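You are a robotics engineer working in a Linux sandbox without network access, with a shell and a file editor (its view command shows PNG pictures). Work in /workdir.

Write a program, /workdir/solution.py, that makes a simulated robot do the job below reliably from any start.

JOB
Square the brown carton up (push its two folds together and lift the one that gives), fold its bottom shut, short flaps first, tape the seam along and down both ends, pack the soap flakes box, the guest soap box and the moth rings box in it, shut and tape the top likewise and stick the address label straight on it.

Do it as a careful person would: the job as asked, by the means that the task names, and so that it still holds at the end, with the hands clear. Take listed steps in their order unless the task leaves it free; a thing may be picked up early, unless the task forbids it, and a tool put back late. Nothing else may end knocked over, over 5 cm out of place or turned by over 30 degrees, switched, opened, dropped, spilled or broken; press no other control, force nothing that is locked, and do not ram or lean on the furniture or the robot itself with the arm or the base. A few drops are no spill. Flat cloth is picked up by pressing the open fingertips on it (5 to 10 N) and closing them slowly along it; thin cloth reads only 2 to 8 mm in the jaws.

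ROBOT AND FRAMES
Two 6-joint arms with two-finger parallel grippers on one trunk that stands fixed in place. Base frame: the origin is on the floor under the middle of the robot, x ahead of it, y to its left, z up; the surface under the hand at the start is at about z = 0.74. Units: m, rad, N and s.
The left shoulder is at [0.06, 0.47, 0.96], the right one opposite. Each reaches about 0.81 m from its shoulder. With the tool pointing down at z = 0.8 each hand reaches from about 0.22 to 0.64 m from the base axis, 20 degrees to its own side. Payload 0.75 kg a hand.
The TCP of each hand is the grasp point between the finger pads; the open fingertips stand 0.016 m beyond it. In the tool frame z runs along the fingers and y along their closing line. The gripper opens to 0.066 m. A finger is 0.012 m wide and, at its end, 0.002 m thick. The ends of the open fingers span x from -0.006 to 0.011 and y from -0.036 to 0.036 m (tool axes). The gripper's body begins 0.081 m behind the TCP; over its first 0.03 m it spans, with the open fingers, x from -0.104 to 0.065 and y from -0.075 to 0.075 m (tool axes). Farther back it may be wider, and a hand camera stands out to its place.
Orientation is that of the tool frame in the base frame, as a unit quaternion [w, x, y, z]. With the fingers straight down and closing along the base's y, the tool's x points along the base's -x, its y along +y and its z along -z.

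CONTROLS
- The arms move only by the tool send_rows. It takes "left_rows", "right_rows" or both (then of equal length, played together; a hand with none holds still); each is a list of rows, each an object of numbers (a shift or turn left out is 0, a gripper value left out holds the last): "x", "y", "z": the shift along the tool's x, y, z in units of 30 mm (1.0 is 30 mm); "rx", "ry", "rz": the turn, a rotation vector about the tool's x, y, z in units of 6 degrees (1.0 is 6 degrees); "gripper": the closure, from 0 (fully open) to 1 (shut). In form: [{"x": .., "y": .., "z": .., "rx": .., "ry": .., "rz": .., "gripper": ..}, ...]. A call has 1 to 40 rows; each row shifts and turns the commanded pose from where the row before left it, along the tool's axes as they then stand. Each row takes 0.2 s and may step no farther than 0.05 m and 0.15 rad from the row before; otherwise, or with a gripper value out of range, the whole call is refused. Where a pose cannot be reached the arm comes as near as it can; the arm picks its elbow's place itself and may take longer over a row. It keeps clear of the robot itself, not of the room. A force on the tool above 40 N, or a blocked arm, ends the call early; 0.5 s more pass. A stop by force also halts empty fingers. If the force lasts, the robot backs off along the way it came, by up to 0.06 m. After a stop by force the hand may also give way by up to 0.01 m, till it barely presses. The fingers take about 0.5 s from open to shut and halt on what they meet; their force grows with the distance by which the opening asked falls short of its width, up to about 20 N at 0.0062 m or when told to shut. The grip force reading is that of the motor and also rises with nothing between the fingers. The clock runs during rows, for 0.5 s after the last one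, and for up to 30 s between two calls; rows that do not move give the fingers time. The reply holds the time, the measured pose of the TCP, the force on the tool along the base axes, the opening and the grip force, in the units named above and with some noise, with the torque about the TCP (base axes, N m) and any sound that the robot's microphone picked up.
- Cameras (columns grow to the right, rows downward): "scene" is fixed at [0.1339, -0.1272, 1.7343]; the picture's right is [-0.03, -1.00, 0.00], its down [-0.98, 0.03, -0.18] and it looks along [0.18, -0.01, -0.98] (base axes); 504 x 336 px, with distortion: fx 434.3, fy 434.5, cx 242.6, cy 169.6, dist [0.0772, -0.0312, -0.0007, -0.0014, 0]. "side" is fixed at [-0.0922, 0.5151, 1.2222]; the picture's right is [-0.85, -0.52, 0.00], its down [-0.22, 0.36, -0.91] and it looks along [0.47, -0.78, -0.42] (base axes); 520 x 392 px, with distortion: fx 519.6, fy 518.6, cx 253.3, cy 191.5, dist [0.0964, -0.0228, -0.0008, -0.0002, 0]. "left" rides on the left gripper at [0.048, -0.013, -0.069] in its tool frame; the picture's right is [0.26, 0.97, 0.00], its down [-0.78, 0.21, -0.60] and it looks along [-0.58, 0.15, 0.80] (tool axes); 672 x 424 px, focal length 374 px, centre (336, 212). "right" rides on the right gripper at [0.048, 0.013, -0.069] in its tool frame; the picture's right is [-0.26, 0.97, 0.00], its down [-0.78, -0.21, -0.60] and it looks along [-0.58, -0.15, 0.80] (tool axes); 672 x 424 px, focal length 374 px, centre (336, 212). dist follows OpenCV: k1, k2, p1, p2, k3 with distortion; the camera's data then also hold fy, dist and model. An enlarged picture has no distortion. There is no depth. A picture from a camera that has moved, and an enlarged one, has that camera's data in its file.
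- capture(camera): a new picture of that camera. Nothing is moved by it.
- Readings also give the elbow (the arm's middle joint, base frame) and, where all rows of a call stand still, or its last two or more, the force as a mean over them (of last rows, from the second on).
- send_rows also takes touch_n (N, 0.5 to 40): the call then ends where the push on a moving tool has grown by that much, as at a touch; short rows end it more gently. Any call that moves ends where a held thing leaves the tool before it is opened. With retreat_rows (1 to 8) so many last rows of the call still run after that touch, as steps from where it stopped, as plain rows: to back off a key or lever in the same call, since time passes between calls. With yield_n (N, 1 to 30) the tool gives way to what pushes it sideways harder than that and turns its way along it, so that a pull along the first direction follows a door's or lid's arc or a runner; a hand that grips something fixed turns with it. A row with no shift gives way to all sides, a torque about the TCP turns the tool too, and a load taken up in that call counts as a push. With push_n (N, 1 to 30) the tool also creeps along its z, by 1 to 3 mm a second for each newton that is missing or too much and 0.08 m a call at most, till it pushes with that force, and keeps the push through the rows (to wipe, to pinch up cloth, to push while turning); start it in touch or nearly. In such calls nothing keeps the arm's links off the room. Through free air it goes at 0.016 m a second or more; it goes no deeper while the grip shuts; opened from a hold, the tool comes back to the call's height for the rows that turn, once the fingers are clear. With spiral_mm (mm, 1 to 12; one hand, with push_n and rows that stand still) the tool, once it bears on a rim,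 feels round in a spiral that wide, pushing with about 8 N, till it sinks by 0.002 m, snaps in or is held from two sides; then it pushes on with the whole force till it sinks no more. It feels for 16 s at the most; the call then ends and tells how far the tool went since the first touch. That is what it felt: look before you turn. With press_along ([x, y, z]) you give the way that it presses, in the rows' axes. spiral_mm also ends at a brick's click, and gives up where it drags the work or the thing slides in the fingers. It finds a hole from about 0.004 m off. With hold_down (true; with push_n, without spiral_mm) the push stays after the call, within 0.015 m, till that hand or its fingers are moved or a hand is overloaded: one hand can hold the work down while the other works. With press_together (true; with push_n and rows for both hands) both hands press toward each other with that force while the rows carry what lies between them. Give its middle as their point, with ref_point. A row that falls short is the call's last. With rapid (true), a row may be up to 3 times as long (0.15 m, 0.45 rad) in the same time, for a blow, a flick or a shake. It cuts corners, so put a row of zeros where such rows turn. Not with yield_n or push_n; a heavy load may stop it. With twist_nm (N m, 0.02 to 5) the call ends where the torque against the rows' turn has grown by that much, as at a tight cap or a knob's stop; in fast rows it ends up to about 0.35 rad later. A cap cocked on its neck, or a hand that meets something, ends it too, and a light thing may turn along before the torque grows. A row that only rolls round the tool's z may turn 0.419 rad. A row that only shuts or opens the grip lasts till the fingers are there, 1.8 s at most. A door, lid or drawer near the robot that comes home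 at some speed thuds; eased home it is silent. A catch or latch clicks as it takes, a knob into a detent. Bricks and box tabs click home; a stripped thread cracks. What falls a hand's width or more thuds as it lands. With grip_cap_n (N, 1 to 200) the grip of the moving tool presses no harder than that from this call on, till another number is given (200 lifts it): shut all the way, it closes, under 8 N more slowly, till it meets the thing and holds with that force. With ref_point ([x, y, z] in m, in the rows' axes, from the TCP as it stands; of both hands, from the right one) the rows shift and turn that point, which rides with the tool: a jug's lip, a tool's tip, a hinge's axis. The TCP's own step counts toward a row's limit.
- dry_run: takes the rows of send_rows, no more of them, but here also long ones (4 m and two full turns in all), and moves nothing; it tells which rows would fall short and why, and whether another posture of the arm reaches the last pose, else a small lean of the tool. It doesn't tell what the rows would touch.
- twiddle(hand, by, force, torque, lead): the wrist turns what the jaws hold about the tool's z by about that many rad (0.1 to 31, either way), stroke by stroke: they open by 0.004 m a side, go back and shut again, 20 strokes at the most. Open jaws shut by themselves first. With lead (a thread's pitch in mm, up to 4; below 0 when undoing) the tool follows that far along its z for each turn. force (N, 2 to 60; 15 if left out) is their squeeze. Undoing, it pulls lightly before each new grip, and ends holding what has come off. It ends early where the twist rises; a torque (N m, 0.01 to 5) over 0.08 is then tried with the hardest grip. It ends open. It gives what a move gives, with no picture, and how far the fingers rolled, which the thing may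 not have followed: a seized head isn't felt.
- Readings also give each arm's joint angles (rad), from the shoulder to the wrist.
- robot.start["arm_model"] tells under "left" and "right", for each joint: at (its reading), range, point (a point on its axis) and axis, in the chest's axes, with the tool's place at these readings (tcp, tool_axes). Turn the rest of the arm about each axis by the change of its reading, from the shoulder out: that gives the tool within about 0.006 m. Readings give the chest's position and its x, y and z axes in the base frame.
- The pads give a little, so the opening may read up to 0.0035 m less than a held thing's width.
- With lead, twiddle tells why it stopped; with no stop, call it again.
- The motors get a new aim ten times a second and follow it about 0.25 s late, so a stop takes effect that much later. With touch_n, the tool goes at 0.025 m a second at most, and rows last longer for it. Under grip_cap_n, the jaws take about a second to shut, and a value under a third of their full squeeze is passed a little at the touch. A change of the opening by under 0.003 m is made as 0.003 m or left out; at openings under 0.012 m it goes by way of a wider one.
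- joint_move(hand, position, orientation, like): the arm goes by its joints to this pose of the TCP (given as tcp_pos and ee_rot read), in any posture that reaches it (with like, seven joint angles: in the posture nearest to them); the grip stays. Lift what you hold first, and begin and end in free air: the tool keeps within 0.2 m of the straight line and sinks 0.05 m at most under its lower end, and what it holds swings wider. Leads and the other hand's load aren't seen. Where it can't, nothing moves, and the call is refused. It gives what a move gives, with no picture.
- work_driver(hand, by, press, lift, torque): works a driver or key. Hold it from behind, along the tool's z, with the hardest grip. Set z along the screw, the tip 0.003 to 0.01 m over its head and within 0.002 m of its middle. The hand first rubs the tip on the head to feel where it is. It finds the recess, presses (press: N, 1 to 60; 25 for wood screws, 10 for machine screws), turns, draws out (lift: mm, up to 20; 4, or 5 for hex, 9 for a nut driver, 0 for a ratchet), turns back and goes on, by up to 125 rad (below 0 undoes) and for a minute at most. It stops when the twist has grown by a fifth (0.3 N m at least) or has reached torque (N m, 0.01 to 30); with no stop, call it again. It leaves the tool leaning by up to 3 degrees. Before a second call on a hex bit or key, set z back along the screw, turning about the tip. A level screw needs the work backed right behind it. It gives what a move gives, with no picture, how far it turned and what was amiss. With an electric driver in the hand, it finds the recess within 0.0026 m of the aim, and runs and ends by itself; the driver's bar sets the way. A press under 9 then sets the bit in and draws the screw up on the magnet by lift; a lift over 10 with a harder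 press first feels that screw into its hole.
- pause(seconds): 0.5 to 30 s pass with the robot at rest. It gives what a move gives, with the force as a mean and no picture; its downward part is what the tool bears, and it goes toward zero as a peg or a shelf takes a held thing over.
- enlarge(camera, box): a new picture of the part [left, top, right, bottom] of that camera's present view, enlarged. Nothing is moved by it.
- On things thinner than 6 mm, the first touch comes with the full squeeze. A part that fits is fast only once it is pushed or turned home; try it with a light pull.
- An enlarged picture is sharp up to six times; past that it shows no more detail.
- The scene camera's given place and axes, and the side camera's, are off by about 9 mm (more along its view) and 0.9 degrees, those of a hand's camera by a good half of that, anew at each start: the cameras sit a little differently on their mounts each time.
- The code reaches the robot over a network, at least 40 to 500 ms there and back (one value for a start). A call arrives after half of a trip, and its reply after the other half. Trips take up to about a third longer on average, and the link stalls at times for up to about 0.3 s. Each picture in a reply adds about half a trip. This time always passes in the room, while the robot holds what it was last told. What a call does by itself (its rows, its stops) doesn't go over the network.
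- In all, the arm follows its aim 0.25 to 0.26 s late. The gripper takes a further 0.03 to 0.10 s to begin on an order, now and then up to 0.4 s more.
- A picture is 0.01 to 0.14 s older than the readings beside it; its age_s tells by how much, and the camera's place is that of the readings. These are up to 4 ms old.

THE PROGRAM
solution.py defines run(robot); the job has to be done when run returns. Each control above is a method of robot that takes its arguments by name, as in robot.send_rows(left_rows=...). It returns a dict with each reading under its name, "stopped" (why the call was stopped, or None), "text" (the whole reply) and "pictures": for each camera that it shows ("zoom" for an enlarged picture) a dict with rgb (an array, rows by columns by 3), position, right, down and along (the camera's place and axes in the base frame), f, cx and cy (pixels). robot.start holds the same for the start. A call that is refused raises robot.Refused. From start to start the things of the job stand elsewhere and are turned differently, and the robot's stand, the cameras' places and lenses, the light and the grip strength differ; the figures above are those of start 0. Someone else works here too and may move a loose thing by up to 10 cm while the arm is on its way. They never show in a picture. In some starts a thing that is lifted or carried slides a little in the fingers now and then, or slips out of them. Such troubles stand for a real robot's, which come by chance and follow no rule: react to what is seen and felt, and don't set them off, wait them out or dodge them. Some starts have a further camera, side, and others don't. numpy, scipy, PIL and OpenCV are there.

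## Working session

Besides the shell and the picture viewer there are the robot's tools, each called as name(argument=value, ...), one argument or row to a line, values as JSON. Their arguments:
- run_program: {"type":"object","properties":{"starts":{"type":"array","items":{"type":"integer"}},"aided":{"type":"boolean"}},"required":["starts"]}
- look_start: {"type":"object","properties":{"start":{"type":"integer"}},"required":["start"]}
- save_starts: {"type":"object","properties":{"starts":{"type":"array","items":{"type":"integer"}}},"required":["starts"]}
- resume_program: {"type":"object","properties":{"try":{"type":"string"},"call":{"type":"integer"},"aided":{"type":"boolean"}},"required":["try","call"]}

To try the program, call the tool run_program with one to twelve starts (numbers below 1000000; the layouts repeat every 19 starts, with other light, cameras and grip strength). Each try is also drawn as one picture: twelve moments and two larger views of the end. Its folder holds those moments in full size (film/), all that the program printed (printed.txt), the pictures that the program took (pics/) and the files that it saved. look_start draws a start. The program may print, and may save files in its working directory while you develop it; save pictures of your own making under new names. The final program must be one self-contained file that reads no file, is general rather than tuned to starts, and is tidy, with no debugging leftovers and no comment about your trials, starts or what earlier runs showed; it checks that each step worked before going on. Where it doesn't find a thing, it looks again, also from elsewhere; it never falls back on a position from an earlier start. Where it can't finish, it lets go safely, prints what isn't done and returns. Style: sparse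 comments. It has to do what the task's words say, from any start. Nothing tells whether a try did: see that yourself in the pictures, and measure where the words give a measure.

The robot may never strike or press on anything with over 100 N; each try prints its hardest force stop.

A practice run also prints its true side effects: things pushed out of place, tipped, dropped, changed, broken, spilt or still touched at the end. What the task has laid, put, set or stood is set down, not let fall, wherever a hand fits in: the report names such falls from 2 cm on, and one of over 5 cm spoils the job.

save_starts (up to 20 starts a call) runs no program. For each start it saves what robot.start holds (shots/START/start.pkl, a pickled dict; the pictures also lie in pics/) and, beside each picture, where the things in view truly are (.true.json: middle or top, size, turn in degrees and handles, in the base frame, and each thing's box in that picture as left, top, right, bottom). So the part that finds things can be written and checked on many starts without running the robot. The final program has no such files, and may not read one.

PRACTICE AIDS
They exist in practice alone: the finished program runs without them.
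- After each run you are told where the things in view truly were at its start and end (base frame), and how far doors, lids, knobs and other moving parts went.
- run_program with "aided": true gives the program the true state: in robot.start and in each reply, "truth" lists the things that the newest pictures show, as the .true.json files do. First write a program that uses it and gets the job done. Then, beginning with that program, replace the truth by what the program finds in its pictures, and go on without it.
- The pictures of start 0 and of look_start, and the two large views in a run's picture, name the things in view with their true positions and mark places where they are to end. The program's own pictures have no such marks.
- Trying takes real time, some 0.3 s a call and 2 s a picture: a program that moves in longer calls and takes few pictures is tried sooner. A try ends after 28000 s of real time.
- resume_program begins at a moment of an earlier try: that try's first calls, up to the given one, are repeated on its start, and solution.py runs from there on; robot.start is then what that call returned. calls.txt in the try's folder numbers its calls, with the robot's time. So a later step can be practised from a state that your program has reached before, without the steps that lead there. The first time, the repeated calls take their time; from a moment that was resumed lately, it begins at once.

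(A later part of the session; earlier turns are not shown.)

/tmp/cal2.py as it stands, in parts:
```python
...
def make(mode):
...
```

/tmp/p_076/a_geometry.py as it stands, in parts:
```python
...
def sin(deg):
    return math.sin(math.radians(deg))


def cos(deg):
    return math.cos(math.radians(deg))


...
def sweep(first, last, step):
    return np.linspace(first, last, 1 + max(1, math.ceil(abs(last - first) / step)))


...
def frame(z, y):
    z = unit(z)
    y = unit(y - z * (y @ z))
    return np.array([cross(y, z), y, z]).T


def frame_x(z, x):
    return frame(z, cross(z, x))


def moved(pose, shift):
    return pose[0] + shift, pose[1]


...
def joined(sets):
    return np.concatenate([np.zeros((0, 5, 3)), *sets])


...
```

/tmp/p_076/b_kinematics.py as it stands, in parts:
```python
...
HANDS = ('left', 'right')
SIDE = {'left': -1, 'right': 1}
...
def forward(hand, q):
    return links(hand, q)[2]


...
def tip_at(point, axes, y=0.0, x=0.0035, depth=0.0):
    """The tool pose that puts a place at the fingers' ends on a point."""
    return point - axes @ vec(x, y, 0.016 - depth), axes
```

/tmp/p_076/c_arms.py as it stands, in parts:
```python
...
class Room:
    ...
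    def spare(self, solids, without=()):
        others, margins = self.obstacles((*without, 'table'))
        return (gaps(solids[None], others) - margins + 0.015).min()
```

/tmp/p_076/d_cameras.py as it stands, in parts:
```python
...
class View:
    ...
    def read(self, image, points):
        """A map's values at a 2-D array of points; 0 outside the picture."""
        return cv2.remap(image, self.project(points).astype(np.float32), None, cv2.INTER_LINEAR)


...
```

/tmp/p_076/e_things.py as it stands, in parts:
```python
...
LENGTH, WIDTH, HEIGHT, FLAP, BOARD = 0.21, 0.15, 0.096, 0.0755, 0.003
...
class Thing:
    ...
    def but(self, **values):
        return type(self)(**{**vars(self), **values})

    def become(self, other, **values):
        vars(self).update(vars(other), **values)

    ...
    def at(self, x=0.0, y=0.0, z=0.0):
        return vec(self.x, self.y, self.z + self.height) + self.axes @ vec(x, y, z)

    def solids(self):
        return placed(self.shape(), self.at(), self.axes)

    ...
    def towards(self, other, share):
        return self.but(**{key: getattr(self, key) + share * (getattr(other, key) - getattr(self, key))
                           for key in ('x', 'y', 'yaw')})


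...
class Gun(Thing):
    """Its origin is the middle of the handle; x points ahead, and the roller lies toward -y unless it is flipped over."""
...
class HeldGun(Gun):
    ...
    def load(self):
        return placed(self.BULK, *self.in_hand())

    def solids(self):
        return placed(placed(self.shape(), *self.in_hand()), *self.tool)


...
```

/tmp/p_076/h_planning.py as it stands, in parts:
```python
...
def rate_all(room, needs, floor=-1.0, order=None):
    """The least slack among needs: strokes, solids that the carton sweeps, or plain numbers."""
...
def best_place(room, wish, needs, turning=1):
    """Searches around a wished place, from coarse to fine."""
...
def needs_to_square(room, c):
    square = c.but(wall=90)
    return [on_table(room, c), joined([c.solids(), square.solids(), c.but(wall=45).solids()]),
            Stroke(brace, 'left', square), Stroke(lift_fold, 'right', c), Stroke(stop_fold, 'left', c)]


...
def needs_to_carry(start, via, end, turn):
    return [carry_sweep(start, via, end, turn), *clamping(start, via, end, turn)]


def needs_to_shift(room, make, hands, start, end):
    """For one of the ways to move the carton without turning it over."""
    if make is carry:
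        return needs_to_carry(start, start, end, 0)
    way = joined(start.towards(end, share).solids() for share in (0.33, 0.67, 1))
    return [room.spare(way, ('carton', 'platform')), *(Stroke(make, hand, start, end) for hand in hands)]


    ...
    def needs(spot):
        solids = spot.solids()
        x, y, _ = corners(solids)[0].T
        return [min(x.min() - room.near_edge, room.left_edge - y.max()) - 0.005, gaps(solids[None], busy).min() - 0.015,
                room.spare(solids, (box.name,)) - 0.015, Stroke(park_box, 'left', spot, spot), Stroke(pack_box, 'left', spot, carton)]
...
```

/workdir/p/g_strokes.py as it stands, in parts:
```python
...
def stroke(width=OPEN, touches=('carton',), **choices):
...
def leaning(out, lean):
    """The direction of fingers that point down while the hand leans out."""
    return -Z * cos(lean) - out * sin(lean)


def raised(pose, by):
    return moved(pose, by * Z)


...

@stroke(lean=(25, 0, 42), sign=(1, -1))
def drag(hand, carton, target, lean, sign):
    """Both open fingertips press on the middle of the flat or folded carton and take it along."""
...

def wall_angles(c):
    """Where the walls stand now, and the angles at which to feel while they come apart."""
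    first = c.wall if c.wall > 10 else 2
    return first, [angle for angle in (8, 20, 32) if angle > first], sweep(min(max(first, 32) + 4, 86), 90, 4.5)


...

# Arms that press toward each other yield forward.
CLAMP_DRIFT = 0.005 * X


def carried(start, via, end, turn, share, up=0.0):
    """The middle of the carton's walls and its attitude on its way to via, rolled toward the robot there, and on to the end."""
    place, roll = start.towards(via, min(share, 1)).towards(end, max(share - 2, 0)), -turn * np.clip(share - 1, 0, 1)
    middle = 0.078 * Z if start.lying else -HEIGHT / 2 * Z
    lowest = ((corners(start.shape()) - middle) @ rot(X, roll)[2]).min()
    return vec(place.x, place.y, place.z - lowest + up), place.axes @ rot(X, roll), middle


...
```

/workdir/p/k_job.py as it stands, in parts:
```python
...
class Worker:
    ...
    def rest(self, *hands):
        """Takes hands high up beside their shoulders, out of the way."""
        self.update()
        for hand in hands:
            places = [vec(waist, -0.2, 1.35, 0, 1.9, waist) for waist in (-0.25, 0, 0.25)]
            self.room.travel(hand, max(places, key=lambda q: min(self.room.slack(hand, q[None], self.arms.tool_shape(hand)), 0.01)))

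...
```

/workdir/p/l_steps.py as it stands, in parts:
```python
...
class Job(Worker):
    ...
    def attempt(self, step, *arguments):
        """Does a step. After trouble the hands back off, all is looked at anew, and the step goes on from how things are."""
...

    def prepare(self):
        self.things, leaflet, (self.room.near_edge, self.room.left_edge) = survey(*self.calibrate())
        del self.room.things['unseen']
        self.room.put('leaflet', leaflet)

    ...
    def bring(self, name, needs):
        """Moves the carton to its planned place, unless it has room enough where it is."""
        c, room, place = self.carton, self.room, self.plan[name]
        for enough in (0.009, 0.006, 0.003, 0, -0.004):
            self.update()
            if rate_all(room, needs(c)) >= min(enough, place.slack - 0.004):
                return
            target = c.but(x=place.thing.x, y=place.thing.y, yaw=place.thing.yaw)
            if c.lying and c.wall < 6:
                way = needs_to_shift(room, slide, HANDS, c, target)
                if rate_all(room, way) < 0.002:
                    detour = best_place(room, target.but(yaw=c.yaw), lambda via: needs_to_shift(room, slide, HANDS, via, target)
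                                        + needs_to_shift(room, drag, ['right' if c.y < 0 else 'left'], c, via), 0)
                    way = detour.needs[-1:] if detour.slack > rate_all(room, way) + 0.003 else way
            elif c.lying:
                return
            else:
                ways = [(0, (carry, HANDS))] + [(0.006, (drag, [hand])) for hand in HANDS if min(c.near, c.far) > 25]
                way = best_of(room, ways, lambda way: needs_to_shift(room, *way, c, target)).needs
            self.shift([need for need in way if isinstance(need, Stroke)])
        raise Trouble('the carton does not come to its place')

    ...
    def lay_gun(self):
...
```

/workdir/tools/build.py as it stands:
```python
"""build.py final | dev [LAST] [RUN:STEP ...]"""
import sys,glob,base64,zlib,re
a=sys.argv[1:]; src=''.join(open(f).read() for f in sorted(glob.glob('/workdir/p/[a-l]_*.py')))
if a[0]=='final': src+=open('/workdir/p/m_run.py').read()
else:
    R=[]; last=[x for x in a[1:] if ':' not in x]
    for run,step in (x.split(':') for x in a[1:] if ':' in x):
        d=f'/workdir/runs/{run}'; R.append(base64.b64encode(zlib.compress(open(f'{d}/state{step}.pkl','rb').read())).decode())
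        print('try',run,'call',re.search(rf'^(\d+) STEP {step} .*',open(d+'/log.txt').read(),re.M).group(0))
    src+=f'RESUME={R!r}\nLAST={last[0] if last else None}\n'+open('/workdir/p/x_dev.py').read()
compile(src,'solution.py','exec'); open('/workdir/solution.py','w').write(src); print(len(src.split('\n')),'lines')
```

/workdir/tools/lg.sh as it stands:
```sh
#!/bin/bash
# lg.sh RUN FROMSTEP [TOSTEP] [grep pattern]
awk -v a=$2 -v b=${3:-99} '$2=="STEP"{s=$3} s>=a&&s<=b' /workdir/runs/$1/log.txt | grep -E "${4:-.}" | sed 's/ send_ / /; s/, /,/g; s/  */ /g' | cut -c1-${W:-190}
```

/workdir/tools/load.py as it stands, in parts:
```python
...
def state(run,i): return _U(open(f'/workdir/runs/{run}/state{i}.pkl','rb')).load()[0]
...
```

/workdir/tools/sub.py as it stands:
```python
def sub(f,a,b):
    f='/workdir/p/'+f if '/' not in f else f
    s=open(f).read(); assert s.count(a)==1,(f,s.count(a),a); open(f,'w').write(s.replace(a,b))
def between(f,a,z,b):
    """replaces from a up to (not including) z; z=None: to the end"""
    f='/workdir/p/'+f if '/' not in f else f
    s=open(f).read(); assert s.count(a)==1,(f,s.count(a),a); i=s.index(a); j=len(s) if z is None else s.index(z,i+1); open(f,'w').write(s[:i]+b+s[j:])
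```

View /workdir/view/a.png

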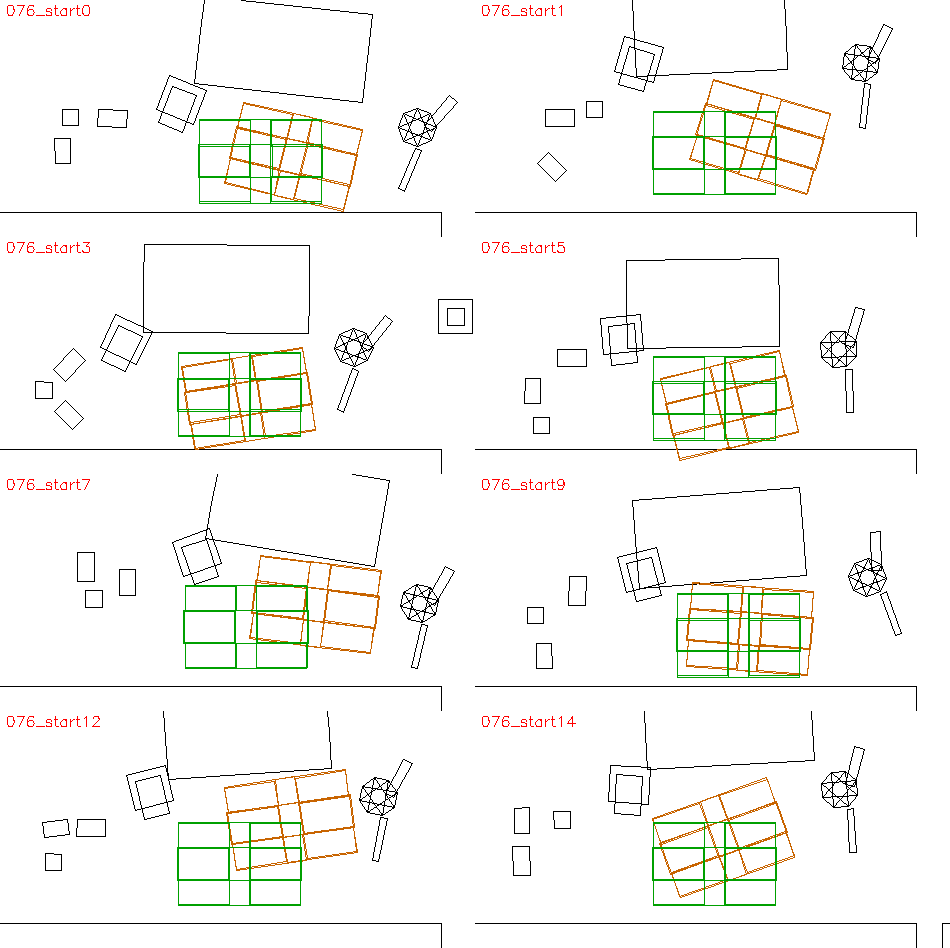

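```bash
cd /workdir && for s in 1 12 5; do echo == $s; W=170 tools/lg.sh 076_start$s 2 2 'LOOK|READY|NOTE|clamp|press|\.go' | head -14; done
```

```text
== 1
190 READY drag right {'lean': 25,'sign': 1} 15
193 LOOK#12 carton 419,-167,-106.4 w2 n0 r0 f0 l0 -> 418,-166,-106.6 w2 n0 r0 f0 l0 share 0.87 sr | T - w2/2 F0 R-0 B0 L0
195 drag.press R[-8,-8,18] w66.1
196 drag.go R[-5,-10,13] w65.8
200 LOOK#13 carton 350,-30,-106.4 w2 n0 r0 f0 l0 -> 379,-49,-121.1 w2 n0 r0 f0 l0 share 0.89 sr | T - w2/2 F0 R-0 B0 L0
201 READY drag right {'lean': 0,'sign': -1} 14
204 LOOK#14 carton 379,-49,-121.1 w2 n0 r0 f0 l0 -> 381,-51,-121.1 w2 n0 r0 f0 l0 share 0.93 sr | T - w2/2 F0 R-0 B0 L0
206 drag.press R[1,-1,21] w65.8
207 drag.go R[-8,-10,10] w66.1
211 LOOK#15 carton 403,-22,-121.1 w2 n0 r0 f0 l0 -> 405,-23,-122.1 w2 n0 r0 f0 l0 share 0.96 sr | T - w2/2 F0 R-0 B0 L0
217 READY slide left {'lean': 12} 12 slide right {'lean': 12} 11
221 LOOK#16 carton 405,-23,-122.1 w2 n0 r0 f0 l0 -> 404,-22,-122.1 w2 n0 r0 f0 l0 share 0.93 slr | T [0.41,-0.024,0.742] -122.0 t0 w2/2 F? R-0 B0 L0
224 slide.clamp L[-5,4,1] w65.8 R[-4,-4,2] w66.1
225 slide.go L[9,-6,2] w65.5 R[-6,-2,3] w66.1
== 12
152 READY drag right {'lean': 25,'sign': 1} 15
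155 LOOK#9 carton 469,-181,-81.8 w2 n0 r0 f0 l0 -> 473,-182,-82.1 w2 n0 r0 f0 l0 share 0.89 sr | T [0.477,-0.179,0.742] -82.0 t0 w2/2 F0 R-0 B0 L0
157 drag.press R[-10,-3,10] w66.0
158 drag.go R[5,1,2] w66.0
162 LOOK#10 carton 350,-30,-81.8 w2 n0 r0 f0 l0 -> 395,-54,-97.6 w2 n0 r0 f0 l0 share 0.85 sr | T [0.397,-0.051,0.742] -97.0 t0 w2/2 F0 R-0 B0 L0
166 READY slide left {'lean': 12} 11 slide right {'lean': 25} 15
170 LOOK#11 carton 395,-54,-97.6 w2 n0 r0 f0 l0 -> 391,-56,-97.4 w2 n0 r0 f0 l0 share 0.90 slr | T [0.397,-0.051,0.742] -97.0 t0 w2/2 F0 R-0 B0 L0
173 slide.clamp L[-7,9,2] w65.6 R[-7,-4,4] w66.0
174 slide.go L[8,-5,-1] w65.6 R[-6,-4,3] w66.0
180 LOOK#12 carton 350,-30,-90.0 w2 n0 r0 f0 l0 -> 356,-33,-89.6 w2 n0 r0 f0 l0 share 0.83 slr | T [0.361,-0.028,0.742] -89.0 t0 w2/2 F0 R-0 B0 L0
182 READY stop_fold left {} 12 lift_fold right {'lean': 30} 15
186 LOOK#13 carton 356,-33,-89.6 w2 n0 r0 f0 l0 -> 355,-33,-89.6 w2 n0 r0 f0 l0 share 0.80 slr | T [0.361,-0.028,0.742] -89.0 t0 w2/2 F0 R-0 B? L0
198 LOOK#14 carton 355,-33,-89.6 w90 n0 r0 f0 l0 -> 360,-33,-89.9 w91 n0 r0 f0 l-1 share 0.84 slr | T [0.364,-0.029,0.742] -90.0 t0 w90/90 F? R-0 B0 L-0
202 READY brace left {'swing': 30,'dip': 0.45,'sign': 1} 14
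== 5
154 READY slide left {'lean': 12} 8 slide right {'lean': 25} 15
158 LOOK#9 carton 288,-75,-76.7 w2 n0 r0 f0 l0 -> 289,-77,-76.9 w2 n0 r0 f0 l0 share 0.77 slr | T [0.295,-0.076,0.742] -76.0 t0 w2/2 F0 R-0 B0 L0
161 slide.clamp L[-4,9,2] w66.0 R[2,0,1] w66.0
162 slide.go L[3,-4,-2] w66.0 R[6,2,-6] w66.0
168 LOOK#10 carton 326,-30,-90.0 w2 n0 r0 f0 l0 -> 307,-32,-90.8 w2 n0 r0 f0 l0 share 0.90 slr | T [0.313,-0.03,0.742] -90.0 t0 w2/2 F0 R-0 B0 L0
170 READY slide left {'lean': 25} 15 slide right {'lean': 25} 15
174 LOOK#11 carton 307,-32,-90.8 w2 n0 r0 f0 l0 -> 308,-32,-90.9 w2 n0 r0 f0 l0 share 0.96 slr | T [0.313,-0.03,0.742] -90.0 t0 w2/2 F0 R-0 B0 L0
177 slide.clamp L[-5,4,2] w66.0 R[-4,-2,4] w66.0
178 slide.go L[-5,4,4] w66.0 R[-5,-1,3] w66.0
184 LOOK#12 carton 326,-30,-90.0 w2 n0 r0 f0 l0 -> 304,-30,-88.9 w2 n0 r0 f0 l0 share 0.93 slr | T [0.31,-0.029,0.742] -88.0 t0 w2/2 F0 R-0 B0 L0
186 READY slide left {'lean': 25} 15 slide right {'lean': 25} 15
190 LOOK#13 carton 304,-30,-88.9 w2 n0 r0 f0 l0 -> 304,-30,-88.9 w2 n0 r0 f0 l0 share 0.91 slr | T [0.31,-0.029,0.742] -88.0 t0 w2/2 F0 R-0 B0 L0
193 slide.clamp L[-4,5,2] w66.0 R[-5,-2,4] w66.0
194 slide.go L[-5,5,4] w66.0 R[-5,-1,3] w66.0
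```

```bash
cd /workdir && cat > /tmp/e4.py <<'EOF'
exec(open('/workdir/tools/sub.py').read())
between('g_strokes.py',"@stroke(lean=(25, 0, 42), sign=(1, -1))\ndef drag","def wall_angles",'''def sliding(start, end):
    """The carton's places on its way over the table, which bends toward the robot, where there is more room."""
    for share in sweep(0, 1, 0.125):
        ahead = share ** 2 if end.x > start.x else 1 - (1 - share) ** 2.5
        yield start.towards(end, share).but(x=start.towards(end, ahead).x)


def pressing(hand, c, x, z, lean, sign):
    return tip_at(c.at(x, 0, z + 0.0045 * sin(lean)), frame(leaning(SIDE[hand] * c.ex, lean), sign * c.ey))


@stroke(lean=(25, 0, 42), sign=(1, -1))
def drag(hand, carton, target, lean, sign):
    """The open fingertips press on the two folded long flaps and take the carton along."""
    way = [pressing(hand, c, 0, -0.001, lean, sign) for c in sliding(carton, target)]
    return dict(start=[raised(way[0], 0.1)], near=[raised(way[0], 0.055)], press=way[:1], go=way, away=[raised(way[-1], 0.1)])


@stroke(0, lean=(0, 20, 40), sign=(1, -1))
def tow(hand, carton, target, lean, sign):
    """The shut fingers press the lying carton flat at its middle and take it along."""
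    def pose(c, wall=0):
        return pressing(hand, c, WIDTH * cos(wall) - WIDTH / 2, WIDTH * sin(wall) + 0.005, lean, sign)
    walls = sweep(carton.wall, 0, 8)
    return dict(start=[raised(pose(carton, walls[0]), 0.06)], near=[raised(pose(carton, walls[0]), 0.012)],
                press=[pose(carton, wall) for wall in walls], go=[*map(pose, sliding(carton, target))],
                away=[pose(target, wall) for wall in walls[::-1]] + [raised(pose(target, walls[0]), 0.06)])


def slanted(out, lean):
    return frame_x(leaning(out, lean), out * cos(lean) - Z * sin(lean))


# Arms that press toward each other yield forward.
CLAMP_DRIFT = 0.005 * X


@stroke(lean=(12, 25, 3))
def slide(hand, carton, target, lean):
    """One of two hands that take the flat carton between them by its folds."""
    def pose(c, gap, up=0.0):
        fold = c.at(0.075 + SIDE[hand] * (0.183 + gap), 0, up - 0.0005 + 0.009 * sin(lean))
        return tip_at(fold, slanted(SIDE[hand] * c.ex, lean), x=-0.001)
    return dict(start=[pose(carton, 0.014, 0.06)], near=[pose(carton, 0.012, 0.014)], down=[pose(carton, 0.01)],
                clamp=[pose(carton, -0.005)], go=[moved(pose(c, -0.005), -0.7 * CLAMP_DRIFT) for c in sliding(carton, target)],
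                free=[pose(target, 0.012)], away=[pose(target, 0.014, 0.06)])


''')
sub('g_strokes.py',"""# Arms that press toward each other yield forward.
CLAMP_DRIFT = 0.005 * X


def carried""","def carried")
sub('h_planning.py',"""    way = joined(start.towards(end, share).solids() for share in (0.33, 0.67, 1))
    return [room.spare(way, ('carton', 'platform')), *(""","""    spare = [room.spare(c.solids(), ('carton', 'platform')) for c in sliding(start, end)]
    return [min(spare[2:]) - min(spare[0] - 0.008, 0.006), *(""")
between('l_steps.py',"            if c.lying and c.wall < 6:\n","            else:\n                ways =",'''            if c.lying and c.wall > 75:
                return
            if c.lying:
                way = needs_to_shift(room, slide, HANDS, c, target)
                direct = rate_all(room, way) if c.wall < 6 else -1
                if direct < 0.002:
                    wish = target.but(y=(c.y + target.y) / 2 if c.wall < 6 else target.y, yaw=c.yaw)
                    detour = best_place(room, wish, lambda via: needs_to_shift(room, slide, HANDS, via.but(wall=2), target.but(wall=2))
                                        + needs_to_shift(room, tow, ['right' if c.y < 0 else 'left'], c, via), 0)
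                    way = detour.needs[-1:] if detour.slack > direct + 0.003 else way
''')
EOF
python /tmp/e4.py && cat > /tmp/t5.py <<'EOF'
exec(open('/workdir/tools/load.py').read())
sh=lambda c:'%.0f,%.0f,%.0f'%(c.x*1e3,c.y*1e3,c.yaw)
for run in sys.argv[1:]:
    job=state(run,2); c=job.carton; room=job.room; t0=time.time()
    def shift(st): t=st[0].things[-1]; print(run,st[0].make.__name__,sh(c),'->',sh(t),[(s.variant,round(s.slack*1e3)) for s in st],'gaps',[round(1e3*room.spare(k.solids(),('carton','platform'))) for k in sliding(c,t)],round(time.time()-t0)); c.become(t)
    job.shift=shift; via,end=job.plan['stand'].thing,job.plan['bottom'].thing
    job.bring('square',lambda c:needs_to_square(room,c)+needs_to_carry(c.but(wall=85,left=45),via,end,90))
EOF
OMP_NUM_THREADS=1 python /tmp/t5.py 076_start{0,1,3,5,7,9,12,14} 2>&1 | cut -c1-220 | tail -30
```

```text
076_start0 slide 356,-190,-103 -> 326,-92,-90 [({'lean': 25}, 9), ({'lean': 12}, 15)] gaps [29, 41, 50, 50, 50, 50, 40, 26, 13] 0
076_start1 tow 419,-167,-106 -> 350,-98,-106 [({'lean': 0, 'sign': 1}, 15)] gaps [9, 28, 44, 50, 50, 50, 50, 50, 50] 0
076_start1 slide 350,-98,-106 -> 350,-30,-90 [({'lean': 12}, 15), ({'lean': 12}, 15)] gaps [50, 50, 50, 50, 50, 50, 50, 50, 50] 0
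076_start3 slide 314,-57,-81 -> 336,-30,-90 [({'lean': 12}, 15), ({'lean': 12}, 15)] gaps [30, 35, 38, 41, 44, 45, 46, 47, 46] 0
076_start5 slide 288,-75,-77 -> 326,-30,-90 [({'lean': 3}, 11), ({'lean': 12}, 15)] gaps [7, 12, 16, 19, 21, 23, 23, 22, 13] 0
076_start7 tow 425,-254,-97 -> 350,-151,-97 [({'lean': 0, 'sign': 1}, 15)] gaps [2, 22, 39, 50, 50, 50, 50, 50, 50] 0
076_start9 slide 350,-134,-94 -> 326,-100,-90 [({'lean': 12}, 15), ({'lean': 12}, 15)] gaps [-13, -7, -2, 3, 6, 9, 11, 12, 12] 0
076_start12 tow 469,-181,-82 -> 350,-106,-82 [({'lean': 0, 'sign': 1}, 15)] gaps [3, 32, 50, 50, 50, 50, 50, 50, 50] 0
076_start12 slide 350,-106,-82 -> 350,-30,-90 [({'lean': 12}, 15), ({'lean': 12}, 15)] gaps [50, 50, 50, 50, 50, 50, 50, 50, 50] 0
076_start14 slide 402,-60,-70 -> 350,-30,-90 [({'lean': 12}, 15), ({'lean': 12}, 15)] gaps [33, 50, 50, 50, 50, 50, 50, 50, 50] 0
```

```bash
cd /workdir && cat > p/m_run.py <<'EOF'
def run(robot):
    job = Job(robot)
    steps = job.steps()
    for done, (what, step, *arguments) in enumerate(steps):
        try:
            job.attempt(step, *arguments)
        except Exception as error:
            print(f'Could not {what}: {error}.\nNot done: ' + '; '.join(name for name, *_ in steps[done:]))
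            return job.give_up()
    print('The carton is packed, taped and labelled.')
EOF
cat > /tmp/e5.py <<'EOF'
exec(open('/workdir/tools/sub.py').read())
sub('l_steps.py',"    def prepare(self):\n","""    def give_up(self):
        for action in (self.back_off, lambda: self.held and self.lay_gun(), lambda: self.rest(*HANDS)):
            try:
                action()
            except (Trouble, self.arms.robot.Refused) as trouble:
                print(trouble)

    def prepare(self):
""")
EOF
python /tmp/e5.py; python tools/build.py dev; (OMP_NUM_THREADS=1 python tools/smoke.py 5 2>&1 | tail -5 | cut -c1-200) ; (cd /workdir; OMP_NUM_THREADS=1 python tools/smoke.py 7 9 2>&1 | tail -25 | cut -c1-200)
```

```text
2571 lines
finished | call 698 real 6
calls 699
156 to hold_short test; trying again
238 to carry test; trying again
335 to hold_edge test; trying again
397 to carry test; trying again
550 to hold_short test; trying again
623 to carry test; trying again
710 to hold_edge test; trying again
770 to take_label test; trying again
finished | call 853 real 22
calls 854
```

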